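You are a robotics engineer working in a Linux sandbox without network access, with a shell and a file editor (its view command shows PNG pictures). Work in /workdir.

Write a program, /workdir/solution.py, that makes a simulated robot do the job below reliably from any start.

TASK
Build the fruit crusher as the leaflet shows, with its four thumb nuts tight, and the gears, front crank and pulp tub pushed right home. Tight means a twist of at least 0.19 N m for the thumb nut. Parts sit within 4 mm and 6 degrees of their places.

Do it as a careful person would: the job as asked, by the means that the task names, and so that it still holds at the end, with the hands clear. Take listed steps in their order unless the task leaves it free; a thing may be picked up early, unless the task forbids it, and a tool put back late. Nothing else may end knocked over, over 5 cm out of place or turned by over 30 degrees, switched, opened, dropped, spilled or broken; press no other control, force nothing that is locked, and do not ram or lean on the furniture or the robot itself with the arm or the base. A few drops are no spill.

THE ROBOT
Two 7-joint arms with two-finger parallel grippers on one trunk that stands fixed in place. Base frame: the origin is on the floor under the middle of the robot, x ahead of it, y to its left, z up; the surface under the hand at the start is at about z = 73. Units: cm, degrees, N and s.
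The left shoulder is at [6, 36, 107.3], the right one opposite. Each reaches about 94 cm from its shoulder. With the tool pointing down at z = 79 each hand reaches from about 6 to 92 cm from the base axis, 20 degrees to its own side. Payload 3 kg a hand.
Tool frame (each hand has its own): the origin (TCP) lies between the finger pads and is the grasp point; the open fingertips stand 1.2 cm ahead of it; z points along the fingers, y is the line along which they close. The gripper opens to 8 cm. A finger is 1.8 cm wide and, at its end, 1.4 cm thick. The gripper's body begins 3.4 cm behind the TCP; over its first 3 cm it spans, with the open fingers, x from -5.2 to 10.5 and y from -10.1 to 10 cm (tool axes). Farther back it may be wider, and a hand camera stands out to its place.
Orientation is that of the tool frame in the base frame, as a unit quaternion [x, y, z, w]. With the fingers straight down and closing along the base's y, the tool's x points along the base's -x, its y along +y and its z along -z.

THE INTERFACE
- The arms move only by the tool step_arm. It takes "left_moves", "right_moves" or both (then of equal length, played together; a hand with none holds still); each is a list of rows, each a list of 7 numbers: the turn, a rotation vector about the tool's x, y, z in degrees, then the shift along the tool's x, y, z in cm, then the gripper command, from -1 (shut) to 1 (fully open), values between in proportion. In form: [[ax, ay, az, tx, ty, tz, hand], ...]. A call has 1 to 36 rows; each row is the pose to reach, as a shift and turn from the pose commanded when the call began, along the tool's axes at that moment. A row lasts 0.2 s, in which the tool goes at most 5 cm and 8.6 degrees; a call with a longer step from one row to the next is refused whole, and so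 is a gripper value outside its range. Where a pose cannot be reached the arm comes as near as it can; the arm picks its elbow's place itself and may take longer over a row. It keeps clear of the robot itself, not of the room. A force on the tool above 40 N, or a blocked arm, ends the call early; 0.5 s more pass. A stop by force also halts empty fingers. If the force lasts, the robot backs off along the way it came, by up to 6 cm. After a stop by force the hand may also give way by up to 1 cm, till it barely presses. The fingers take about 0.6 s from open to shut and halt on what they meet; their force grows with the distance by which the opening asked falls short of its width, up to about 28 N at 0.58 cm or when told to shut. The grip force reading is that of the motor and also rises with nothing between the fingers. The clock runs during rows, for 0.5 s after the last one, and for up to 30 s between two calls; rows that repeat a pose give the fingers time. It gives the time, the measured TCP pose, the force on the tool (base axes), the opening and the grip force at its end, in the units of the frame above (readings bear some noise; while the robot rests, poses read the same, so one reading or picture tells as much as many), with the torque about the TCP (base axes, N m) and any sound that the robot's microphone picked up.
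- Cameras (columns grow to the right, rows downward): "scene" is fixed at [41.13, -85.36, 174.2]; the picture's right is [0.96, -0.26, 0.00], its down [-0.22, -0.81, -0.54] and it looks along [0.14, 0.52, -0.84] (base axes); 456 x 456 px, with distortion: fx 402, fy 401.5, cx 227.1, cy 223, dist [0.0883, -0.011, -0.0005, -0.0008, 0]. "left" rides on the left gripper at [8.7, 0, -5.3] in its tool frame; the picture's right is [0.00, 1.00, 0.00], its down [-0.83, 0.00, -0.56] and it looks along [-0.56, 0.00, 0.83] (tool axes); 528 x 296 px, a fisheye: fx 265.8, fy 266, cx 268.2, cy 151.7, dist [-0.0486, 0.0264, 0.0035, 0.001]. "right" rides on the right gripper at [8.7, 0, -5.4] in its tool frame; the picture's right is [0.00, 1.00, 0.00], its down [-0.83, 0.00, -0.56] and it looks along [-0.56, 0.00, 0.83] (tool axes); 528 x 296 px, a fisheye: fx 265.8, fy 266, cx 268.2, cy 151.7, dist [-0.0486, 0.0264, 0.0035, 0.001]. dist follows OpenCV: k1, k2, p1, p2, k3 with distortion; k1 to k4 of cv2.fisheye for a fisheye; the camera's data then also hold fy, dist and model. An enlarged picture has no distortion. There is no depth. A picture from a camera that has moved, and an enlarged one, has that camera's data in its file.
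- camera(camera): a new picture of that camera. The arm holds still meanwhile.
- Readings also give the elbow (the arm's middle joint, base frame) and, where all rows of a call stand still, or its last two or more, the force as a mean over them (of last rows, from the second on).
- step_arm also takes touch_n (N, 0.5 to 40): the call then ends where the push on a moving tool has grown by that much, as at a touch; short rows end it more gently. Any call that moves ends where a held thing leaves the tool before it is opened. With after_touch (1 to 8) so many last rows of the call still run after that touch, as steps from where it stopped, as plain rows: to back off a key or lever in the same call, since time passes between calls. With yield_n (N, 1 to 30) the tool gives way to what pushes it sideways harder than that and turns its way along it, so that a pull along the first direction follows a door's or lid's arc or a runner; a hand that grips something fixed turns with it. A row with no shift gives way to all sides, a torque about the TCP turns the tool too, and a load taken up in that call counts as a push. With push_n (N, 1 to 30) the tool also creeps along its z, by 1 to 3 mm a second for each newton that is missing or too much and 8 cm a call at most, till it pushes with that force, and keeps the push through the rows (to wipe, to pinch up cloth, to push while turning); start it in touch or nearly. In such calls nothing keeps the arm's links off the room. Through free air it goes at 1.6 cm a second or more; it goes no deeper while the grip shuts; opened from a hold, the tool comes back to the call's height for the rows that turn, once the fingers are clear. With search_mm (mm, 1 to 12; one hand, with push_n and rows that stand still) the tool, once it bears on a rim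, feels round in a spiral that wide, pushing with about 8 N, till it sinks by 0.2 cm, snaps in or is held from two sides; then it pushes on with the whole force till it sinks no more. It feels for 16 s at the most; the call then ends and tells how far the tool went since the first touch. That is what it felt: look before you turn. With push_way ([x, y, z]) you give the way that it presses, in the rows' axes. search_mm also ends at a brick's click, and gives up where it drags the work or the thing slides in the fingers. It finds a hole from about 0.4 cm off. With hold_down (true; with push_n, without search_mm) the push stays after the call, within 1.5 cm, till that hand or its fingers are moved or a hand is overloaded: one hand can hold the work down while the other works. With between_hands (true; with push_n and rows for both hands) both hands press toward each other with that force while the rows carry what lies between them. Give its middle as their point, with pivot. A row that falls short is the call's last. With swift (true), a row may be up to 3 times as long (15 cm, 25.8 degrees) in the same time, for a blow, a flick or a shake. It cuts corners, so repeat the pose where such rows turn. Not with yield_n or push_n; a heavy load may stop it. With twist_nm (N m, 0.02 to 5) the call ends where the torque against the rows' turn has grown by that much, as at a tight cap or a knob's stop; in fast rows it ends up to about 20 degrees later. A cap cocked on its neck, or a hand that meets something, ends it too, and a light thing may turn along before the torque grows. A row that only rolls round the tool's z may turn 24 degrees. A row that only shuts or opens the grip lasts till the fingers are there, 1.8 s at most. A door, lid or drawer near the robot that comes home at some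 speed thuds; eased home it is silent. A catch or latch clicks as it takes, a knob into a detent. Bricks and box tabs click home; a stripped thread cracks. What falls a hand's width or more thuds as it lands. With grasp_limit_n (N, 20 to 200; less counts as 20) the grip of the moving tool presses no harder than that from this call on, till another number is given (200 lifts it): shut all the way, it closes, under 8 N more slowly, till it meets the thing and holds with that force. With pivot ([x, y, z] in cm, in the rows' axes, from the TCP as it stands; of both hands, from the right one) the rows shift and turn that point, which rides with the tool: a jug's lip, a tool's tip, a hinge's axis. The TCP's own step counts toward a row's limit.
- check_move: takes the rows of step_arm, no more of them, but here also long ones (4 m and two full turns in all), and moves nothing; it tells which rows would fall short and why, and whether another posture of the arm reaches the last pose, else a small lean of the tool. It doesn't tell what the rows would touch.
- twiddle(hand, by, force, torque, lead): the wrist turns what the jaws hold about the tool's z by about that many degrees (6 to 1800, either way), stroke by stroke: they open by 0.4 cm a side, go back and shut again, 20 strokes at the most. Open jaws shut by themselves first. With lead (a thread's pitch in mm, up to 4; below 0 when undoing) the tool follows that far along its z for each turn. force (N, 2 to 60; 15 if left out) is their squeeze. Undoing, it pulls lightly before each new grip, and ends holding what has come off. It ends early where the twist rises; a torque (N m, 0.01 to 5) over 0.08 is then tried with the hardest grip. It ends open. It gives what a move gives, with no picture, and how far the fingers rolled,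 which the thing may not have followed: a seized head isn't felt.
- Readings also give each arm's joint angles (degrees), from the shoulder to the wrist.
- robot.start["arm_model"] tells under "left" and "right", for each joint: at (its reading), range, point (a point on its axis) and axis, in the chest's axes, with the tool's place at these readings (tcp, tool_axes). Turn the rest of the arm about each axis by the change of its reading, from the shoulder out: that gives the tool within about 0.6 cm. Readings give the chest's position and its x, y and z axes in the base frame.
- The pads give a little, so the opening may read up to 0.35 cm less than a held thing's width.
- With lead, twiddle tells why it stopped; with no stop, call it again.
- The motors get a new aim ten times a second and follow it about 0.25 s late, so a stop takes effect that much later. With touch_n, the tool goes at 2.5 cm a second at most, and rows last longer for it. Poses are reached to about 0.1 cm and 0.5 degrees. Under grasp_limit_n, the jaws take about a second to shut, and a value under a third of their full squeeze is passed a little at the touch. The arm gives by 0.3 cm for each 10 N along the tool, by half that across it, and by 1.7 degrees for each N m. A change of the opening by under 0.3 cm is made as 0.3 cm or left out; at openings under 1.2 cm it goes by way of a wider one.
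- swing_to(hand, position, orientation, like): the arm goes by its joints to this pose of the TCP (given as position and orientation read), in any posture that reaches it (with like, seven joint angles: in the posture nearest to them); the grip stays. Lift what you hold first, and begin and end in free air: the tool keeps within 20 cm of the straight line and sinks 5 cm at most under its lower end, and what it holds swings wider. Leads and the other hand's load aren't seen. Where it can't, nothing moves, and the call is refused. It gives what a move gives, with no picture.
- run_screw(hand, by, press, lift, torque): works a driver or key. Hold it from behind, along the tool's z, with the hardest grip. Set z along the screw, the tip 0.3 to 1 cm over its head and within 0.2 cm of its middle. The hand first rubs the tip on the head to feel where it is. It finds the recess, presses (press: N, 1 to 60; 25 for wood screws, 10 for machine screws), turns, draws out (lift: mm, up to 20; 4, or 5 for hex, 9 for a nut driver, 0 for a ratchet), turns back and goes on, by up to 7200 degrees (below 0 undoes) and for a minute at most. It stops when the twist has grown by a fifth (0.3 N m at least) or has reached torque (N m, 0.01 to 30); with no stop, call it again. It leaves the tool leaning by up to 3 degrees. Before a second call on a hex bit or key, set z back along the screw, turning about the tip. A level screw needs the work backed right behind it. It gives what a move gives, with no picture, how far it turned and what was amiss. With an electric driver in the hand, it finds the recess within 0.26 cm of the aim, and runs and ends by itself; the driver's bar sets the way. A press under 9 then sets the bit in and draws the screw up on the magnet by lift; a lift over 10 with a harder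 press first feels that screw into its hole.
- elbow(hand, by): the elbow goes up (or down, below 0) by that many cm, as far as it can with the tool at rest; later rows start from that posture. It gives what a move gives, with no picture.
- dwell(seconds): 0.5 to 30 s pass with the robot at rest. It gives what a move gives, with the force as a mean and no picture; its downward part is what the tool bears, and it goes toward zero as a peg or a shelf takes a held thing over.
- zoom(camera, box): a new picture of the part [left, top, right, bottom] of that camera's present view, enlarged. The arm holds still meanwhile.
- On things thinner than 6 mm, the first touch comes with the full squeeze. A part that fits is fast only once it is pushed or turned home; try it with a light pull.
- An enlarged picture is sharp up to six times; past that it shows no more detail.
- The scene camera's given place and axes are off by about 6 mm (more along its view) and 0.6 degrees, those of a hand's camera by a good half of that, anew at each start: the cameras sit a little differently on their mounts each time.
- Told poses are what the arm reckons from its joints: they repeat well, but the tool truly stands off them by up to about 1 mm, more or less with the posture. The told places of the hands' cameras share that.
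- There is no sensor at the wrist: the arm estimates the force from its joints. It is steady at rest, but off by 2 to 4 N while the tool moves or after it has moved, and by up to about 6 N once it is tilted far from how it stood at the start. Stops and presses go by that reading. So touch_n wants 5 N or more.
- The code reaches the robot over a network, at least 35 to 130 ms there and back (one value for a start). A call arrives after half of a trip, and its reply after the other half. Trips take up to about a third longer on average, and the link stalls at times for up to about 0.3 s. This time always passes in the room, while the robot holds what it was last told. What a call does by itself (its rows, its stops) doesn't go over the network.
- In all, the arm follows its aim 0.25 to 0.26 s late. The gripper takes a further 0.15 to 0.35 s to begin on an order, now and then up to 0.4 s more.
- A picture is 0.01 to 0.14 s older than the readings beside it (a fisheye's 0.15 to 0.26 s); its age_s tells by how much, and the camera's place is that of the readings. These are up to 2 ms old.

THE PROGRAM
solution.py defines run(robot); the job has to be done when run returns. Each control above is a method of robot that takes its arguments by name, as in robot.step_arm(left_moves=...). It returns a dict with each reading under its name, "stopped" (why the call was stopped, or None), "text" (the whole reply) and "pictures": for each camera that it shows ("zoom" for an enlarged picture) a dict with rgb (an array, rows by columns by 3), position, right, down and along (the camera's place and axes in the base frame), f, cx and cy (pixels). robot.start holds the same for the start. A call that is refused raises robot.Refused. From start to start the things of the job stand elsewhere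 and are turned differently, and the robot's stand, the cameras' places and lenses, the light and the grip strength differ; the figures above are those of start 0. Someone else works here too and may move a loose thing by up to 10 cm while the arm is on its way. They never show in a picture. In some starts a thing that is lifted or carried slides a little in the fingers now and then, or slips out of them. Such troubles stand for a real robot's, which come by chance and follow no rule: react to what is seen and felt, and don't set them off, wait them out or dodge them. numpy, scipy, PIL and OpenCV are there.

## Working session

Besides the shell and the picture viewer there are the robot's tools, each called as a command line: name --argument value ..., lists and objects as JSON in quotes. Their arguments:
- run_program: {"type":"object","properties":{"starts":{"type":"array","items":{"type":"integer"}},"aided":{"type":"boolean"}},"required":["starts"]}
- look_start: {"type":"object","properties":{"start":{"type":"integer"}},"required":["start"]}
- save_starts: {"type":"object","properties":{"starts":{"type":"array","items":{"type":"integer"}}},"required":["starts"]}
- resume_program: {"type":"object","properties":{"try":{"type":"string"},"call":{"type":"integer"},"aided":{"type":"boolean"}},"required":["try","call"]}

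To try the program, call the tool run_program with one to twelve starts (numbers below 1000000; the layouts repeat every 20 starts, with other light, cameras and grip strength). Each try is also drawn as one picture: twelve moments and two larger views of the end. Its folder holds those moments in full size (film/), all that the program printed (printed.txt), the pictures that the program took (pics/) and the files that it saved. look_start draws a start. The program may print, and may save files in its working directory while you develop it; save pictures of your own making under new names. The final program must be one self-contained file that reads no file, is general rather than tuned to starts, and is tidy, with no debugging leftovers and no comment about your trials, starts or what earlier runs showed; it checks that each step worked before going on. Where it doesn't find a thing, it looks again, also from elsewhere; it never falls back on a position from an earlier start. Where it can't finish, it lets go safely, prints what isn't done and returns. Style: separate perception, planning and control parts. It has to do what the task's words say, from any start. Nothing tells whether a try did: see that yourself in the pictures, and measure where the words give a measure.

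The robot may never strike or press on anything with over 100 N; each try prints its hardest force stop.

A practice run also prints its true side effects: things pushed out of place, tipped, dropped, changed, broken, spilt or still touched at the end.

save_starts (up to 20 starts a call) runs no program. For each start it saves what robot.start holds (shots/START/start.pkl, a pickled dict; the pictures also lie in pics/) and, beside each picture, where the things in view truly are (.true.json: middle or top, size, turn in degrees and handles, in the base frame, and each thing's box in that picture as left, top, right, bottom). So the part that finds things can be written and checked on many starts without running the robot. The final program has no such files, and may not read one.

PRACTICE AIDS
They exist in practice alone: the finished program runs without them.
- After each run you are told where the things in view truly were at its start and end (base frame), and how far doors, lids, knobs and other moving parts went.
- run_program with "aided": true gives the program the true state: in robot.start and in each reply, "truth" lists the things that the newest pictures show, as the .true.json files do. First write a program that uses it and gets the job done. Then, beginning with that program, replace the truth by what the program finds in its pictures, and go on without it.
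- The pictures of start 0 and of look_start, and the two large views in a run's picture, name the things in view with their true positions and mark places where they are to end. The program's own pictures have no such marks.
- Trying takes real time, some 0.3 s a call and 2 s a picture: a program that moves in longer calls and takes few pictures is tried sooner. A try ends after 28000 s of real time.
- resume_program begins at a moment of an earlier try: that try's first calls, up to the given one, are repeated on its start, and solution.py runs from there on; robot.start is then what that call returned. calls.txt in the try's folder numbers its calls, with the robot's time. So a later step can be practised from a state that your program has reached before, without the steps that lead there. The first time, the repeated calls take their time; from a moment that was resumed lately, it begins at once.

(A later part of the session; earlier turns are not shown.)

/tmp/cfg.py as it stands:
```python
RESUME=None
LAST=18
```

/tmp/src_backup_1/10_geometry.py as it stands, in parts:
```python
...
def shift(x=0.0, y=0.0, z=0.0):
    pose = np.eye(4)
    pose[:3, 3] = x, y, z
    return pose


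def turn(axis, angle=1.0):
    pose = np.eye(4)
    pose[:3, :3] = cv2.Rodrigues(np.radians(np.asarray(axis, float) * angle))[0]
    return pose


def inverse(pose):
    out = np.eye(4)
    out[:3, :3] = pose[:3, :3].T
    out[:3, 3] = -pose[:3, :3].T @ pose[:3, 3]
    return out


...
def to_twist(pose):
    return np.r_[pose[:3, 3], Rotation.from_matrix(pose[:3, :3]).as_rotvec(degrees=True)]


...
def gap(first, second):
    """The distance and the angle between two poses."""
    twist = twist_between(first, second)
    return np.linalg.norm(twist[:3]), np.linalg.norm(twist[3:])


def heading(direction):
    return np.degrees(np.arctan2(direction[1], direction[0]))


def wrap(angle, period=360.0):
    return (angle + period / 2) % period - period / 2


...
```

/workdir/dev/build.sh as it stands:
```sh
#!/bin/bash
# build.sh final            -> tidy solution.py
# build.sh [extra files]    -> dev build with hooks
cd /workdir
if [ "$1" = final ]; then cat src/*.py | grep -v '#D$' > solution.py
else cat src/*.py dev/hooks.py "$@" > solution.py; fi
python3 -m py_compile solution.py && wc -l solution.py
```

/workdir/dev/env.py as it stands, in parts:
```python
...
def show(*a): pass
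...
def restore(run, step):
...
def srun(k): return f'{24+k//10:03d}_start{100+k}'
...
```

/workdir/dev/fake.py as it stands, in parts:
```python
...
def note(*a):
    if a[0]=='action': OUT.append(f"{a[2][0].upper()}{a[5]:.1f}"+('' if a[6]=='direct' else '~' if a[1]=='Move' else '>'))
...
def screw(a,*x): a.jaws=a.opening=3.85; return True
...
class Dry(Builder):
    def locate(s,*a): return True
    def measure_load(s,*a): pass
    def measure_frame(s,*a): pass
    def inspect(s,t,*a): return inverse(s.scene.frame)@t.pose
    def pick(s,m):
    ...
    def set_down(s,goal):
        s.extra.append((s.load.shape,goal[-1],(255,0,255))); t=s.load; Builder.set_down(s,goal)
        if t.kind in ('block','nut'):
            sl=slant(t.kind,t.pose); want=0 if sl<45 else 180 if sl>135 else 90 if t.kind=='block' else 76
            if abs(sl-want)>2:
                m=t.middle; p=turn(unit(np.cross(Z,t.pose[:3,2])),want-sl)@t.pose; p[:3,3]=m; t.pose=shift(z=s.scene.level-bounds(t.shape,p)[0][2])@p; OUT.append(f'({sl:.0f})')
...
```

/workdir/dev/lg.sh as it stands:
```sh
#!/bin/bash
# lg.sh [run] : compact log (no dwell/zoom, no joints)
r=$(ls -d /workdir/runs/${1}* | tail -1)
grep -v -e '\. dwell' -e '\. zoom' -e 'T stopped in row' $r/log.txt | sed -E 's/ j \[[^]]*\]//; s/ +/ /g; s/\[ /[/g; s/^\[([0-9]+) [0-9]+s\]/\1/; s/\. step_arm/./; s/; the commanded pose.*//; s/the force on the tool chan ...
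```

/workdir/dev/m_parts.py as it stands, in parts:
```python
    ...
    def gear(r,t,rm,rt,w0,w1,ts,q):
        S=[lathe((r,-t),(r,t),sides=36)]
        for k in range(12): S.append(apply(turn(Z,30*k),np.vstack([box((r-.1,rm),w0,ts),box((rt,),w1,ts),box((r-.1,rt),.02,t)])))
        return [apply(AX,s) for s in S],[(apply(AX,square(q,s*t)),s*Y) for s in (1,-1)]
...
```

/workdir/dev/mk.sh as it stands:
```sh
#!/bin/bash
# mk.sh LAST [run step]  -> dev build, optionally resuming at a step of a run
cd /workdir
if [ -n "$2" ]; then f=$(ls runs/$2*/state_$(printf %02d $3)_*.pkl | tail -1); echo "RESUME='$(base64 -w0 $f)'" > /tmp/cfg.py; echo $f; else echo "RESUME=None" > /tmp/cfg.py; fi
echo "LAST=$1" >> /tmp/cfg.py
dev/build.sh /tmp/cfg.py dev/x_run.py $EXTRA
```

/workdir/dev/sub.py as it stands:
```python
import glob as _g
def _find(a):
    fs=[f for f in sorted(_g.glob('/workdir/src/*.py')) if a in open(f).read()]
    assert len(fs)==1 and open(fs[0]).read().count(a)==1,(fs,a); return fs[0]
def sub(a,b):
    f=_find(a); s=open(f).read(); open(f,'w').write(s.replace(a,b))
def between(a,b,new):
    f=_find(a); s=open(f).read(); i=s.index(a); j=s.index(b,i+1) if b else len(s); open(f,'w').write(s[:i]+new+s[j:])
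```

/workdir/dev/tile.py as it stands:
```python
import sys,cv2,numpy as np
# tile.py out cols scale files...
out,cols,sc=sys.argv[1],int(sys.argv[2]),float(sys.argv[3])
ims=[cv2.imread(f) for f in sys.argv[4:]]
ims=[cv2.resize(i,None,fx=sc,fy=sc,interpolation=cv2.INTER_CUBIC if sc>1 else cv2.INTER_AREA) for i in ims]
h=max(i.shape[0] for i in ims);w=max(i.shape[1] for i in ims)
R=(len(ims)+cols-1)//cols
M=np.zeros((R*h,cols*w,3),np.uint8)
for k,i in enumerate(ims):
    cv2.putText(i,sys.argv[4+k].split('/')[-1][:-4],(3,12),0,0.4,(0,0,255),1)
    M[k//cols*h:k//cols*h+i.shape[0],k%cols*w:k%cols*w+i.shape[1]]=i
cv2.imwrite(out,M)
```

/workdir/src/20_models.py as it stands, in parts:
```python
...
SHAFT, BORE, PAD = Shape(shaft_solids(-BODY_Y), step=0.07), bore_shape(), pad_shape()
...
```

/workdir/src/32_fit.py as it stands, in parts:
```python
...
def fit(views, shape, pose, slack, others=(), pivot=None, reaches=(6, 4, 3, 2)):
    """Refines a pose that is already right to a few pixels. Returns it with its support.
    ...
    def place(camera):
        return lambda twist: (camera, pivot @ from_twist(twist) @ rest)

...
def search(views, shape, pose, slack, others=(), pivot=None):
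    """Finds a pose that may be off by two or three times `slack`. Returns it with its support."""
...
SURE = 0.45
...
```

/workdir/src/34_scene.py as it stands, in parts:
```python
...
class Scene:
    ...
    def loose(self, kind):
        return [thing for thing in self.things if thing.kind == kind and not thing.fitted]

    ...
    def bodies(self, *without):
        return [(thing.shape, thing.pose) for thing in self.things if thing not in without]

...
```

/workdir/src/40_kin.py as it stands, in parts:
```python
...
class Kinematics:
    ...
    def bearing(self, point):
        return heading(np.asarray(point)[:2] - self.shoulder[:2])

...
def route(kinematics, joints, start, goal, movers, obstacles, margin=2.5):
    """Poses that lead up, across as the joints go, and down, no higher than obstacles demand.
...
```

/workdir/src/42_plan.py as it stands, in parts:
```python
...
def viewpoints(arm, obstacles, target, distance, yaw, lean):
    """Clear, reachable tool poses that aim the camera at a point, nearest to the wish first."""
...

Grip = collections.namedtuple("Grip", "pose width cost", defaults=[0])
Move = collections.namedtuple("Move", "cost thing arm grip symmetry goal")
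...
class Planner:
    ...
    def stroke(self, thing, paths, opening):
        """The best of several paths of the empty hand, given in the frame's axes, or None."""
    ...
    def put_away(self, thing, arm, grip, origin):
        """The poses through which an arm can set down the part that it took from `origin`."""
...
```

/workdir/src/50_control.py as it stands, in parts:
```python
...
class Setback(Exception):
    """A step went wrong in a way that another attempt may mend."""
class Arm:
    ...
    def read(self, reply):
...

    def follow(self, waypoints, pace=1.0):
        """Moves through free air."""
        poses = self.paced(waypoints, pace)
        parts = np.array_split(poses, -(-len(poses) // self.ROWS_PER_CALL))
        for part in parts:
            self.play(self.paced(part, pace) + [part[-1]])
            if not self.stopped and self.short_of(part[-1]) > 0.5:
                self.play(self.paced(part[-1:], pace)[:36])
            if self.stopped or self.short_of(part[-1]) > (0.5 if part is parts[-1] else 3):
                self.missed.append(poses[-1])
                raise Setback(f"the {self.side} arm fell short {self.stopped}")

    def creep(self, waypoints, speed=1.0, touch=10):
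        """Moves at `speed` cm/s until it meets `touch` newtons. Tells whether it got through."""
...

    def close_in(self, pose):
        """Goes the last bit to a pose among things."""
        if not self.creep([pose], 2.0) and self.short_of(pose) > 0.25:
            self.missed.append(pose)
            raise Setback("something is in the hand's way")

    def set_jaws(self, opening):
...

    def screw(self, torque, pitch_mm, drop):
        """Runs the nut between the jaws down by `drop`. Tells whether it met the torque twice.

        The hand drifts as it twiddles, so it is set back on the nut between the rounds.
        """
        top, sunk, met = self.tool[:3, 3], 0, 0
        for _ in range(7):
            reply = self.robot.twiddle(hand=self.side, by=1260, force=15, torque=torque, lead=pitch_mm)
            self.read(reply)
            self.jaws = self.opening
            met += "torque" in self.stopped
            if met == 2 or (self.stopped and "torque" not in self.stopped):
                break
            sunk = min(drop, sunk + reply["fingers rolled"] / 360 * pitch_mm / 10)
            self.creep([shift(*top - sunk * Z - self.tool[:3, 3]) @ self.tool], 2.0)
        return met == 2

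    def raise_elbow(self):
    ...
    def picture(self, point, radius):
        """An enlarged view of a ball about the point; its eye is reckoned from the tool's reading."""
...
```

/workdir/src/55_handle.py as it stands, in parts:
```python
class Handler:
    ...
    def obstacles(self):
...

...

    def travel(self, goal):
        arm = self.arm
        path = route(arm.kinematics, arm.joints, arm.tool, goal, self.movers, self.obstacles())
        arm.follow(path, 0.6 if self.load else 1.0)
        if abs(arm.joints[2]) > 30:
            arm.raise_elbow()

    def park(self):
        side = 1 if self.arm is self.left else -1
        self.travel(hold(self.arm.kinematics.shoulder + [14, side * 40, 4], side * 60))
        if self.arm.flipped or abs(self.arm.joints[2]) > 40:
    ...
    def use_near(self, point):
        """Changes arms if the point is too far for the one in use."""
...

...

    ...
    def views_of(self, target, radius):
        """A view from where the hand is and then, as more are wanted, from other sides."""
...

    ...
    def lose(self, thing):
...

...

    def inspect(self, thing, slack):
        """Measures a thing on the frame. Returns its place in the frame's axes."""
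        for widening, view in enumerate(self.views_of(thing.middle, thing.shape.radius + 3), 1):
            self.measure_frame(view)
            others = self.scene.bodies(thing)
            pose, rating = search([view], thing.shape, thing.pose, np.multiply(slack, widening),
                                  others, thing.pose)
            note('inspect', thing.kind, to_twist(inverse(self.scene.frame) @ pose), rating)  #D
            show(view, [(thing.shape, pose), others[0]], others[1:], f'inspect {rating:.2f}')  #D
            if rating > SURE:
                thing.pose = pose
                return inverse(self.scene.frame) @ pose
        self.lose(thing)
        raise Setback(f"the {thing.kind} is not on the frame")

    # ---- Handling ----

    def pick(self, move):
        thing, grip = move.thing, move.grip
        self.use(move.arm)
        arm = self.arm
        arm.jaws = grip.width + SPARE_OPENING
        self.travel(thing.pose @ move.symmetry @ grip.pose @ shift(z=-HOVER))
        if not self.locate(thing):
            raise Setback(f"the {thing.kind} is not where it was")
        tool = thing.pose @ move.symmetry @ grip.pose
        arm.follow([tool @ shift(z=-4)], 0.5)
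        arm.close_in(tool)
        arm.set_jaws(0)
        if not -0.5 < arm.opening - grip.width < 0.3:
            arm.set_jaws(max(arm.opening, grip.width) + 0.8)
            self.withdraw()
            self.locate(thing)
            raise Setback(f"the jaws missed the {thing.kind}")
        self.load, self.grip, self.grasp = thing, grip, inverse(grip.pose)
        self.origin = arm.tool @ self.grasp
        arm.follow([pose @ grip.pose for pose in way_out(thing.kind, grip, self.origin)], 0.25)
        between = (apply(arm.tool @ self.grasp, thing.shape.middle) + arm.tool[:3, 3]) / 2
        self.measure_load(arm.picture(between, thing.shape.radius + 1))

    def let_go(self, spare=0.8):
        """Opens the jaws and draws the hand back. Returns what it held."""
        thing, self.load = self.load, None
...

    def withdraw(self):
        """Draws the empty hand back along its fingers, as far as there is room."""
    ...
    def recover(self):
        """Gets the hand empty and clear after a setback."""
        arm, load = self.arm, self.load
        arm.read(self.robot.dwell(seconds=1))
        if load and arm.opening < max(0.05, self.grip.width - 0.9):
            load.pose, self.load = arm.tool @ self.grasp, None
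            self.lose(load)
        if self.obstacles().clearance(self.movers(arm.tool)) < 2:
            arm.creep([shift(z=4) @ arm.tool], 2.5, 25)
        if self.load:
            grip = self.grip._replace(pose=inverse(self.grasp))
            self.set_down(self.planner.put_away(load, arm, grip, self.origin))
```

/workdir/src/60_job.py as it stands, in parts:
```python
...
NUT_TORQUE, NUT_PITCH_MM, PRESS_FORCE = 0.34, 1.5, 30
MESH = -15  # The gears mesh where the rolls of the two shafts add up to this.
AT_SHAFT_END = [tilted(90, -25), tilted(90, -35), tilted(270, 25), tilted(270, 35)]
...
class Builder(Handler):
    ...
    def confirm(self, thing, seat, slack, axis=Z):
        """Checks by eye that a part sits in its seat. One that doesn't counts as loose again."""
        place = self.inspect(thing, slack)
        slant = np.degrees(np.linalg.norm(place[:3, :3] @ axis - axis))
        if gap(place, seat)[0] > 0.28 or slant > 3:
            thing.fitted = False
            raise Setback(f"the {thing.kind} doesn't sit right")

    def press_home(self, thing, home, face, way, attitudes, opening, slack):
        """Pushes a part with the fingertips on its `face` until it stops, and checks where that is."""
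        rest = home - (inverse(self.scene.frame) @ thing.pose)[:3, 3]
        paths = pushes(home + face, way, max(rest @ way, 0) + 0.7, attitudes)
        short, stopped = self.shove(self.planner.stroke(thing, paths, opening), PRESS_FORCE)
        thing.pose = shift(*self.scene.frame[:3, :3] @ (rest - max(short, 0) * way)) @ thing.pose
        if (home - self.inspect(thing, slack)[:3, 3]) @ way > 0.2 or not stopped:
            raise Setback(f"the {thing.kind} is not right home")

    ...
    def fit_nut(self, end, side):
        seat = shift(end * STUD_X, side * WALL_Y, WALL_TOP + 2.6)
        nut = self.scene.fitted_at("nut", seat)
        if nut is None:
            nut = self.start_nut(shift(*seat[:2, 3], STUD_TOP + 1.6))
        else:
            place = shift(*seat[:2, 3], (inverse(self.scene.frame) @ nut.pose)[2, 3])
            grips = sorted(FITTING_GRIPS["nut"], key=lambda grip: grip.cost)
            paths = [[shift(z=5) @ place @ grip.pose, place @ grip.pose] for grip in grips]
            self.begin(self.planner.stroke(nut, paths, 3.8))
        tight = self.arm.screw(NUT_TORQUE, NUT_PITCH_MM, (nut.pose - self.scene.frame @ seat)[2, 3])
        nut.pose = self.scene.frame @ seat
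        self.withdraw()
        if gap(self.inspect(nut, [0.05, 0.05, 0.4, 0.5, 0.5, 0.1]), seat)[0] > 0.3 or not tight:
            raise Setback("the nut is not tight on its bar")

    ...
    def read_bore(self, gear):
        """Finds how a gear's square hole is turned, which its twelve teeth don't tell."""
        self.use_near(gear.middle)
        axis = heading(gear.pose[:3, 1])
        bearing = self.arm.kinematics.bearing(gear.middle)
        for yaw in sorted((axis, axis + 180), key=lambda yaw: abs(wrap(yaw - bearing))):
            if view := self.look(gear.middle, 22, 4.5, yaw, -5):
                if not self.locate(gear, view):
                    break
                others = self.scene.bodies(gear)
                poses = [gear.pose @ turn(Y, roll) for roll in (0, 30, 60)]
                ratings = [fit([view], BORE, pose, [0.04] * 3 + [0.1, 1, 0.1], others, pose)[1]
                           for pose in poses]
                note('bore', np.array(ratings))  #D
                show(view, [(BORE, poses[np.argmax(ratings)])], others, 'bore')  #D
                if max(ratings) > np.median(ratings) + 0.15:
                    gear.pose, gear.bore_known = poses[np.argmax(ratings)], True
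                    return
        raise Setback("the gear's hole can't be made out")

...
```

```bash
cd /workdir && dev/lg.sh 033_start177 170 | awk '/===== 9 /,/===== 10 /' | grep -E 'rolled|inspect|SETBACK|slide|action' | tr '\n' ';' | sed 's/T fingers rolled://g; s/head pan[^|]*|//g; s/stopped: the twist[^;]*/TQ/g'; echo; grep -E 'twiddle' runs/033_start177/log.txt | sed -E 's/.*p \[/p [/' | cut -c1-150 | sed -n '1p;4,7p;10,12p;16,18p'; echo; dev/lg.sh 033_start162 150 | grep -E -B4 -A0 'SETBACK.*nut' | grep -v 'T head'; dev/lg.sh 033_start162 150 | grep -E 'action.*nut|make out nut'; echo;  dev/lg.sh 033_start172 150 | awk '/===== 13 /,/===== 14 /' | grep -E 'shaft|bore|load|slide|SETBACK|inspect|locate' | awk 'NR<20 || /SETBACK/ {print; if (/SETBACK/) f=1; next} f' | cut -c1-110
```

```text
344 action Move right nut [59.75 22.66 74.47] 1.185 direct;361 slide [0.09 0.04 0.04 -0.03 -0.19 0.06] ;362 slide [0.11 0.02 0.67 0.08 -0.16 0.18] stopped in row 19 (right hand): TOUCH;363  1020.0 | strokes: 7;365  900.0 | strokes: 6;367  478.0 | strokes: 5 | TQ;369  950.0 | strokes: 6;371  720.0 | strokes: 5;373  900.0 | strokes: 6;375  382.0 | strokes: 7;379 inspect nut [8.53 5.53 15.31 0.34 -0.56 0.03] 0.791;379 SETBACK rear left thumb nut the nut is not tight on its bar;385  98.0 | strokes: 3 | TQ;387  720.0 | strokes: 5;389  0.0 | strokes: 0 | stopped: the wrist has no room to roll;392 inspect nut [8.48 5.56 15.06 0.32 0.79 -0.02] 0.733;392 SETBACK rear left thumb nut the nut is not tight on its bar;398  154.0 | strokes: 4 | TQ;400  198.0 | strokes: 4 | TQ;403 inspect nut [8.5 5.64 14.99 0.5 -0.08 0.18] 0.822;
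p [83.47 -9.38 90.35] F [-0.3 -2.5  1.3] M [0.21 0.05 0.  ] w 4.09 g 0.0 j [ 25  64 -14  45  15  67 104] 
p [83.43 -9.27 90.26] F [-1.  -0.4  1.3] M [ 0.14 -0.18 -0.07] w 3.95 g 0.1 j [22 68 -9 37  9 71 99] 
p [83.48 -9.37 90.14] F [ 0.  -1.8  1.1] M [ 0.03 -0.1  -0.04] w 3.88 g 0.1 j [22 68 -8 36  8 72 99] 
p [83.48 -9.42 90.53] F [-2.7 -1.2  1.7] M [ 0.04 -0.19 -0.07] w 3.95 g 0.1 j [ 22  69  -8  34   8  74 100] 
p [83.31 -9.3  90.1 ] F [ 0.5 -1.5  1.4] M [ 0.19 -0.04 -0.13] w 3.88 g 0.2 j [  15   72   13   28  -13   77 -130] 
p [83.39 -9.17 89.41] F [5.7 1.1 0.9] M [ 0.21  0.14 -0.06] w 2.52 g 16.0 j [ 21  71  -8  32  10  74 101] the wrist has no room to roll
p [83.38 -9.41 89.81] F [-0.3 -1.6  0.4] M [ 0.12 -0.09 -0.05] w 4.17 g 0.1 j [ 14  66  11  41  -9  69 -28] the twist at the wrist rose to the torque 
p [83.39 -9.42 89.9 ] F [-1.2 -0.9  0. ] M [ 0.21 -0.19 -0.09] w 3.85 g 0.1 j [ 13  68  15  36 -12  72 -68] the twist at the wrist rose to the torque 
p [66.57 -9.43 89.99] F [-0.1 -1.3  1.1] M [ 0.2  -0.23  0.15] w 3.85 g 0.1 j [  21   51   24   70  -22   63 -104] the twist at the wrist rose to the 
p [ 83.54 -20.44  90.14] F [0.5 0.7 0.9] M [-0.06  0.01 -0.08] w 3.85 g 0.1 j [ 17  61 -11  49   9  72  99] 
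p [ 83.55 -20.53  89.91] F [ 0.1 -0.2  1.5] M [ 0.01 -0.05 -0.11] w 3.85 g 0.1 j [ 17  62 -12  47  10  73  99] 

456 . l 14 [1.26 -2.44 81.67 -10.26 -37.83 11.03 -0.04] p [35.65 5.82 83.73] F [0.3 0.2 2.8] w 3.86 g 0.1 
458 locate nut [-0.15 -0.59 0.08 0.12 -0.28 4.59] 0.066
458 SETBACK rear right thumb nut the nut is not where it was
--
517 . elbow l 0 {'by': 30} p [28.98 7.82 82.12] F [-1.3 1. 1.3] w 3.78 g 0.1 
517 T left hand out of reach, approached as far as the arm can: row 1 | head pan, tilt: [-4.1, 54.4] | stops so far: 1, the hardest at 84 N
519 locate nut [-0.67 -0.19 -0.01 -0.29 0.13 2.25] 0.339
519 SETBACK front right thumb nut the nut is not where it was
387 action Move right nut [26.07 22.18 74.59] -2.363 direct
414 action Move right nut [25.13 28.85 74.56] -2.277 direct
451 action Move left nut [35.83 5.69 74.58] -0.396 direct
471 make out nut [([36.8, 1.9, 75.0], [-0.1, -0.48, -0.87], 0.69), ([36.8, 1.9, 74.9], [0.09, 0.44, -0.89], 0.57), ([36.8, 1.9, 75.0], [0.03, 0.45, -0
471 action Move left nut [29.33 4.87 74.63] -0.241 direct
498 action Move left nut [36.83 1.9 74.98] 2.969 DETOUR
515 action Move left nut [32.73 9.89 74.94] 2.761 DETOUR
536 make out nut [([31.6, 9.3, 74.5], [-0.0, 0.01, -1.0], 0.74), ([31.6, 9.3, 74.5], [-0.0, 0.01, -1.0], 0.72), ([31.6, 9.3, 74.5], [0.0, -0.01, -1.0]
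536 action Move right nut [31.6 9.26 74.55] 6.275 DETOUR
569 make out nut [([31.3, 11.1, 74.1], [-0.02, 0.96, 0.27], 0.85), ([31.3, 11.1, 74.1], [-0.06, 0.96, 0.27], 0.83), ([31.3, 10.6, 73.8], [0.05, -0.0, 
569 action Move right nut [31.26 11.15 74.1 ] 5.601 DETOUR
585 action Move left nut [30.83 9.62 74.57] -0.876 direct

440 shaft [0.07 -0.01 -0.06 -0.01 -8.15 0.01] 0.855
443 locate gear [0.06 -0.06 0.01 -0.16 -0.07 -0. ] 0.79
443 bore [0.24 0.71 0.32]
446 locate gear [0.1 -0.09 0. -0.18 -0.13 0. ] 0.845
446 bore [0.55 0.79 0.64]
449 locate gear [-0. -0.04 -0.04 0.21 0.1 0.04] 0.848
455 load gear [-0.04 -0.01 -0.05 0.16 0.29 0.03] 0.856
458 load gear [-0.05 -0.01 -0.05 0.07 0.25 0.01] 0.856
461 load gear [-0.05 -0. -0.05 -0.08 0.19 -0.14] 0.832
462 slide [-0. -0.05 -0.04 0.09 -0.17 -0.1 ] 
463 slide [0.06 -0.29 0.11 0.2 0.19 0.22] stopped in row 10 (right hand): TOUCH
464 slide [-0.01 0.18 -0.06 0.31 0.07 0.19] 
465 slide [-0.07 -0.15 -0.06 0.01 -0.17 -0.32] 
467 load gear [-0.05 -0. -0.04 -0.02 0.25 0.06] 0.841
468 slide [0.02 -0.03 -0.11 -0.17 -0.18 0.13] 
469 slide [0.01 -0.3 0.14 0.19 0.19 0.12] stopped in row 9 (right hand): TOUCH
470 slide [-0.03 0.05 -0.17 -0.17 -0.04 -0.24] 
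471 slide [-0.03 -0.08 0.03 -0.06 0.07 -0.27] 
472 slide [0.06 -0.3 0.04 -0.13 0.07 0.24] stopped in row 10 (right hand): TOUCH
507 SETBACK rear gear the gear won't go in
515 locate gear [0.01 0. 0.05 0. -0.06 -0.47] 0.823
518 shaft [-0.1 0.04 0.28 -0.12 22.38 0.06] 0.892
526 shaft [-0.02 -0.02 0.36 -0.22 -8.48 0.03] 0.84
529 locate gear [-0. 0. 0.07 -0.11 -0.13 -0.02] 0.798
529 bore [0.64 0.19 0.25]
532 locate gear [0. -0.02 -0.05 0.08 0.1 0.06] 0.842
538 load gear [-0. -0.01 0.06 -0.14 -0.21 0.06] 0.859
541 load gear [-0. 0.01 0.07 -0.12 -0.3 -0.12] 0.86
544 load gear [-0. 0. 0.07 -0.17 -0.26 -0.1 ] 0.848
547 load gear [-0.01 -0. 0.07 -0.05 -0.19 0.1 ] 0.816
548 slide [0.01 -0. -0.05 -0.15 -0.11 -0.14] 
549 slide [0.03 -0.16 -0.02 -0.41 -0.11 -0.18] 
550 slide [0.01 -1.33 -0.02 -0.15 0.11 0.22] stopped in row 3 (right hand): TOUCH
551 slide [0.03 0.06 0.1 0.22 -0.34 0.21] 
552 slide [-0.01 -0.06 -0.01 -0.19 0.11 -0.25] 
554 load gear [-0.01 -0. 0.08 -0.11 -0.15 0.09] 0.819
557 load gear [-0. -0. 0.08 -0.21 -0.18 -0.04] 0.852
560 load gear [-0. -0. 0.08 -0.06 -0.18 0.15] 0.818
561 slide [-0.06 -0.03 0.01 0.17 -0.14 -0.01] 
562 slide [0.06 -0.25 0.07 0.17 -0.14 -0.01] stopped in row 9 (right hand): TOUCH
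563 slide [0.02 -0.05 -0.04 -0.26 0.31 0.14] 
564 slide [0.04 0.02 -0.04 0.21 -0.14 0.1 ] 
565 slide [-0.08 0.05 0.05 -0.09 -0.14 -0.41] 
566 slide [0.05 -0.03 0.08 0.03 -0.03 0.28] 
570 inspect gear [2.68 -9.34 11.59 -0.21 -7.47 0.12] 0.793
578 inspect gear [2.6 -7.64 11.57 0.11 -7.48 -0.11] 0.762
```

```bash
cd /workdir && grep -h ' bore ' runs/0[23]*/log.txt | python3 -c "
import sys,re,numpy as np
R=[sorted(map(float,re.findall(r'\d\.\d*',l.split('bore')[1]))) for l in sys.stdin]
print(sorted(round(r[2]-r[1],2) for r in R))"; python3 dev/tile.py /tmp/a.png 3 0.8 runs/033_start172/o0443.jpg runs/033_start172/o0446.jpg runs/033_start172/o0529.jpg; cat > /tmp/t8.py <<'EOF'
import glob,re,numpy as np,collections
num=lambda s:np.array(re.findall(r'-?\d+\.?\d*',s),float)
D=collections.defaultdict(list)
for f in sorted(glob.glob('/workdir/runs/03[03]*/log.txt')):
    for l in open(f):
        m=re.search(r'\] load (\w+) (\[.*?\])',l)
        if m: D[m[1]].append(np.linalg.norm(num(m[2])[3:]))
for k,v in D.items(): print(k,len(v),np.median(v).round(1),np.sort(v)[-8:].round(1))
EOF
python3 /tmp/t8.py
```

```text
[0.1, 0.14, 0.15, 0.17, 0.22, 0.28, 0.32, 0.33, 0.33, 0.34, 0.35, 0.36, 0.38, 0.39, 0.39, 0.39, 0.39, 0.4, 0.42, 0.43, 0.43, 0.43, 0.44, 0.44, 0.45, 0.45, 0.45, 0.46, 0.47, 0.47, 0.47, 0.47, 0.47, 0.48, 0.48, 0.49, 0.49, 0.49, 0.49, 0.5, 0.5, 0.5, 0.51, 0.52, 0.55, 0.63]
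block 209 0.4 [0.9 1.  1.  1.  3.  3.6 4.  4.1]
roller 98 1.2 [ 7.3  7.3  7.6  7.6  7.9 12.6 17.2 17.2]
bar 112 0.7 [ 1.7  1.8  1.8  2.   2.5  2.8  3.  14.6]
nut 188 0.9 [2.7 2.8 2.9 2.9 3.2 3.2 4.3 6.1]
gear 103 0.4 [1.  1.1 1.1 1.1 1.2 1.2 1.3 1.4]
crank 48 0.6 [0.9 0.9 1.  1.  1.2 1.2 1.9 2.5]
hopper 44 0.5 [0.8 0.8 1.  1.  1.1 1.3 1.4 1.4]
tub 48 0.7 [1.5 1.6 1.7 1.9 1.9 2.1 2.1 2.1]
```

View /tmp/a.png

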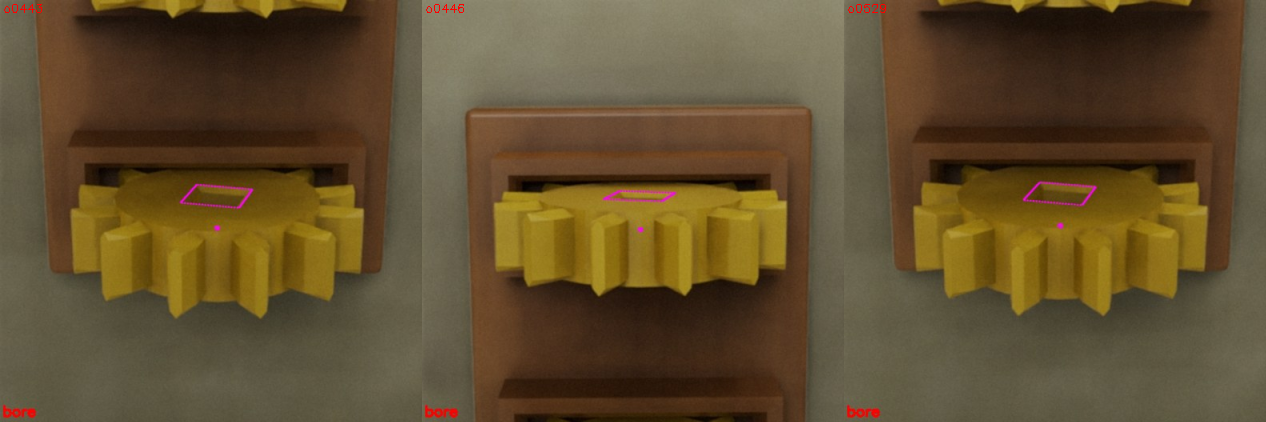

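```bash
cd /workdir && cat > /tmp/e.py <<'EOF'
exec(open('/workdir/dev/sub.py').read())
# guarded descent
sub('''    def travel(self, goal):
        arm = self.arm
        path = route(arm.kinematics, arm.joints, arm.tool, goal, self.movers, self.obstacles())
        arm.follow(path, 0.6 if self.load else 1.0)
''','''    def travel(self, goal):
        """Goes over all things to a pose. A load may have swung, so it is lowered by feel."""
        arm = self.arm
        path = route(arm.kinematics, arm.joints, arm.tool, goal, self.movers, self.obstacles())
        if self.load:
            arm.follow(path[:-1], 0.6)
            arm.close_in(goal, 14)
        else:
            arm.follow(path)
''')
sub('''    def close_in(self, pose):
        """Goes the last bit to a pose among things."""
        if not self.creep([pose], 2.0) and''','''    def close_in(self, pose, touch=10):
        """Goes the last bit to a pose among things."""
        if not self.creep([pose], 2.0, touch) and''')
sub('''        self.measure_load(arm.picture(between, thing.shape.radius + 1))
''','''        self.measure_load(arm.picture(between, thing.shape.radius + 1))
        if thing.kind == "bar" and gap(self.grasp, inverse(grip.pose))[1] > 8:
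            raise Setback("the bar droops in the fingers")
''')
sub('''            self.set_down(self.planner.put_away(load, arm, grip, self.origin))
''','''            try:
                self.set_down(self.planner.put_away(load, arm, grip, self.origin))
            except Setback:
                if not (self.load and arm.stopped):
                    raise
                self.lose(self.let_go())
''')
# inspection from more sides
between('''    def inspect(self, thing, slack):''','''    # ---- Handling ----''','''    def inspect(self, thing, slack, is_right=lambda place: True):
        """Measures a thing on the frame, and tells whether its place there is right.

        If it seems not to be, it is looked at from other sides too.
        """
        seen = False
        for widening, view in enumerate(self.views_of(thing.middle, thing.shape.radius + 3), 1):
            self.measure_frame(view)
            others = self.scene.bodies(thing)
            pose, rating = search([view], thing.shape, thing.pose, np.multiply(slack, widening),
                                  others, thing.pose)
            note('inspect', thing.kind, to_twist(inverse(self.scene.frame) @ pose), rating)  #D
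            show(view, [(thing.shape, pose), others[0]], others[1:], f'inspect {rating:.2f}')  #D
            if rating > SURE:
                thing.pose, seen = pose, True
                if is_right(inverse(self.scene.frame) @ pose):
                    return True
        if not seen:
            self.lose(thing)
            raise Setback(f"the {thing.kind} is not on the frame")
        return False

''')
between('''        place = self.inspect(thing, slack)
        slant =''','''            thing.fitted = False''','''        def seated(place):
            tilt = np.degrees(np.linalg.norm(place[:3, :3] @ axis - axis))
            return gap(place, seat)[0] < 0.28 and tilt < 3

        if not self.inspect(thing, slack, seated):
''')
sub('''        if (home - self.inspect(thing, slack)[:3, 3]) @ way > 0.2 or not stopped:
''','''        if not (self.inspect(thing, slack, lambda at: (home - at[:3, 3]) @ way < 0.2) and stopped):
''')
sub('''        self.withdraw()
        if gap(self.inspect(nut, [0.05, 0.05, 0.4, 0.5, 0.5, 0.1]), seat)[0] > 0.3 or not tight:
''','''        self.withdraw()
        slack = [0.05, 0.05, 0.4, 0.5, 0.5, 0.1]
        if not (self.inspect(nut, slack, lambda at: gap(at, seat)[0] < 0.25) and tight):
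''')
between('''        top, sunk, met = self.tool[:3, 3], 0, 0''','''            met += "torque"''','''        top, sunk, met = self.tool[:3, 3], 0, 0
        for _ in range(8):
            reply = self.robot.twiddle(hand=self.side, by=540 if met else 1260, force=18,
                                       torque=torque, lead=pitch_mm)
            self.read(reply)
            self.jaws = opening
''')
sub('''    def screw(self, torque, pitch_mm, drop):''','''    def screw(self, torque, pitch_mm, drop, opening):''')
sub('''            self.creep([shift(*top - sunk * Z - self.tool[:3, 3]) @ self.tool], 2.0)
''','''            self.creep([shift(*top - sunk * Z - self.tool[:3, 3]) @ self.tool], 2.0)
        self.set_jaws(opening)
''')
sub('''        tight = self.arm.screw(NUT_TORQUE, NUT_PITCH_MM, (nut.pose - self.scene.frame @ seat)[2, 3])
''','''        drop = (nut.pose - self.scene.frame @ seat)[2, 3]
        tight = self.arm.screw(NUT_TORQUE, NUT_PITCH_MM, drop, ROUND_NUT)
''')
sub('''self.planner.stroke(nut, paths, 3.8)''','''self.planner.stroke(nut, paths, ROUND_NUT)''')
sub('''MESH = -15 ''','''ROUND_NUT = 3.85  # The opening at which the jaws pass round a nut's head.
MESH = -15 ''')
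# bore
between('''        self.use_near(gear.middle)
        axis =''','''        raise Setback("the gear's hole can't be made out")''','''        self.use_near(gear.middle)
        for tool in face_views(self.arm, self.obstacles(), gear)[:4]:
            self.travel(tool)
            view = self.arm.picture(gear.middle, 4.5)
            if not self.locate(gear, view):
                break
            others = self.scene.bodies(gear)
            poses = [gear.pose @ turn(Y, roll) for roll in (0, 30, 60)]
            ratings = [fit([view], BORE, pose, [0.04] * 3 + [0.1, 1, 0.1], others, pose)[1]
                       for pose in poses]
            note('bore', np.array(ratings))  #D
            show(view, [(BORE, poses[np.argmax(ratings)])], others, 'bore')  #D
            if max(ratings) > np.median(ratings) + 0.2:
                gear.pose, gear.bore_known = poses[np.argmax(ratings)], True
                return
''')
sub('''Grip = collections.namedtuple("Grip"''','''def face_views(arm, obstacles, gear):
    """Tool poses from which a gear's face shows aslant, the plainest and handiest first."""
    def flaw(tool):
        sight = (tool @ arm.mount)[:3, 2]
        awkward = abs(wrap(heading(sight) - arm.kinematics.bearing(gear.middle)))
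        return abs(abs(sight @ gear.pose[:3, 1]) - 0.62) + awkward / 1200

    axis = heading(gear.pose[:3, 1])
    sides = [viewpoints(arm, obstacles, gear.middle, 22, yaw, -5) for yaw in (axis, axis + 180)]
    return sorted((tool for side in sides for tool in itertools.islice(side, 6)), key=flaw)


Grip = collections.namedtuple("Grip"''')
EOF
python3 /tmp/e.py; sed -i 's/def inspect(s,t,\*a): return inverse(s.scene.frame)@t.pose/def inspect(s,t,*a): return True/' dev/fake.py
cat > /tmp/t9.py <<'EOF'
exec(open('/workdir/dev/env.py').read())
for k in range(20):
    b=restore(srun(k),1); b.arm=b.right
    print(k,[[round(float(abs((t@b.arm.mount)[:3,2]@g.pose[:3,1])),2) for t in face_views(b.arm,b.obstacles(),g)[:4]] for g in b.scene.loose('gear')])
EOF
python3 /tmp/t9.py; grep -n 'inspect(' src/*.py | grep -v '#D'
```

```text
0 [[0.63, 0.55, 0.63, 0.55], [0.63, 0.55, 0.63, 0.55]]
1 [[0.65, 0.63, 0.63, 0.55], [0.65, 0.63, 0.63, 0.55]]
2 [[0.66, 0.63, 0.63, 0.55], [0.66, 0.63, 0.63, 0.55]]
3 [[0.63, 0.55, 0.55, 0.55], [0.63, 0.55, 0.55, 0.55]]
4 [[0.66, 0.63, 0.63, 0.55], [0.66, 0.63, 0.55, 0.63]]
5 [[0.63, 0.63, 0.55, 0.49], [0.63, 0.63, 0.55, 0.49]]
6 [[0.63, 0.55, 0.63, 0.55], [0.65, 0.63, 0.55, 0.63]]
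7 [[0.63, 0.63, 0.55, 0.49], [0.63, 0.55, 0.49, 0.55]]
8 [[0.63, 0.55, 0.55, 0.49], [0.63, 0.63, 0.55, 0.55]]
9 [[0.63, 0.55, 0.49, 0.49], [0.63, 0.55, 0.49, 0.49]]
10 [[0.64, 0.63, 0.54, 0.49], [0.63, 0.54, 0.49, 0.75]]
11 [[0.63, 0.55, 0.55, 0.55], [0.63, 0.55, 0.55, 0.49]]
12 [[0.66, 0.74, 0.76, 0.86], [0.66, 0.63, 0.66, 0.55]]
13 [[0.63, 0.55, 0.63, 0.55], [0.63, 0.55, 0.63, 0.55]]
14 [[0.63, 0.55, 0.63, 0.55], [0.63, 0.63, 0.55, 0.49]]
15 [[0.65, 0.63, 0.54, 0.55], [0.65, 0.63, 0.63, 0.54]]
16 [[0.63, 0.63, 0.55, 0.55], [0.63, 0.55, 0.55, 0.63]]
17 [[0.66, 0.63, 0.63, 0.55], [0.66, 0.63, 0.63, 0.55]]
18 [[0.66, 0.63, 0.55, 0.55], [0.55, 0.63, 0.49, 0.55]]
19 [[0.66, 0.63, 0.63, 0.55], [0.66, 0.63, 0.55, 0.63]]
src/55_handle.py:204:    def inspect(self, thing, slack, is_right=lambda place: True):
src/60_job.py:69:        if not self.inspect(thing, slack, seated):
src/60_job.py:79:        if not (self.inspect(thing, slack, lambda at: (home - at[:3, 3]) @ way < 0.2) and stopped):
src/60_job.py:159:        if not (self.inspect(nut, slack, lambda at: gap(at, seat)[0] < 0.25) and tight):
src/60_job.py:219:            self.inspect(gear, slack)
src/60_job.py:232:            self.inspect(crank, slack)
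src/60_job.py:254:            self.inspect(crank, [0.05, 0.1, 0.05, 0.5, 6, 0.5])
```

```bash
cd /workdir && cat > /tmp/e.py <<'EOF'
exec(open('/workdir/dev/sub.py').read())
sub('''    def follow(self, waypoints, pace=1.0):''','''    def follow(self, waypoints, pace=1.0, tolerance=0.5):''')
sub('''(0.5 if part is parts[-1] else 3)''','''(tolerance if part is parts[-1] else 3)''')
sub('''arm.follow(path[:-1], 0.6)''','''arm.follow(path[:-1], 0.6, 3)''')
EOF
python3 /tmp/e.py
(python3 dev/fake.py 0 1 2 3 4 5 6 7 8 9 > /tmp/d1.txt 2>&1 & python3 dev/fake.py 10 11 12 13 14 15 16 17 18 19 > /tmp/d2.txt 2>&1; wait); cat /tmp/d1.txt /tmp/d2.txt | python3 -c "
import sys,re
for l in sys.stdin:
    w=re.split(r' (?=[a-z]{3}:)',l.strip()); print(w[0],[x for x in w[1:] if '[' in x or 'FAIL' in x])"
```

```text
0 28s []
1 13s []
2 34s []
3 21s []
4 28s []
5 37s []
6 21s []
7 26s ['dow:[hit -0.1@0/8]']
8 29s []
9 27s []
10 19s ['blo:L-0.1,[unreach 8/20],[jump j1 69]']
11 29s []
12 38s ['gea:R4.3~,[unreach 1/11],[jump j3 67],[unreach 3/7],[jump j3 68],[unreach 1/19],R2.2,sR1.3', 'dow:[hit -0.1@0/8]', 'tub:L1.4~,L-1.7,sL1.5,[unreach 1/8],[jump j1 70]']
13 17s ['bar:R10.0,[jump j5 77],[jump j5 66]']
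14 31s []
15 22s []
16 26s []
17 24s []
18 34s []
19 16s []
```

```bash
cd /workdir && dev/mk.sh 18 && rm -rf /tmp/src_bak4 && cp -r src /tmp/src_bak4; df -h /workdir | tail -1
```

```text
2407 solution.py
/dev/vda        252G  3.4G   78G   5% /
```

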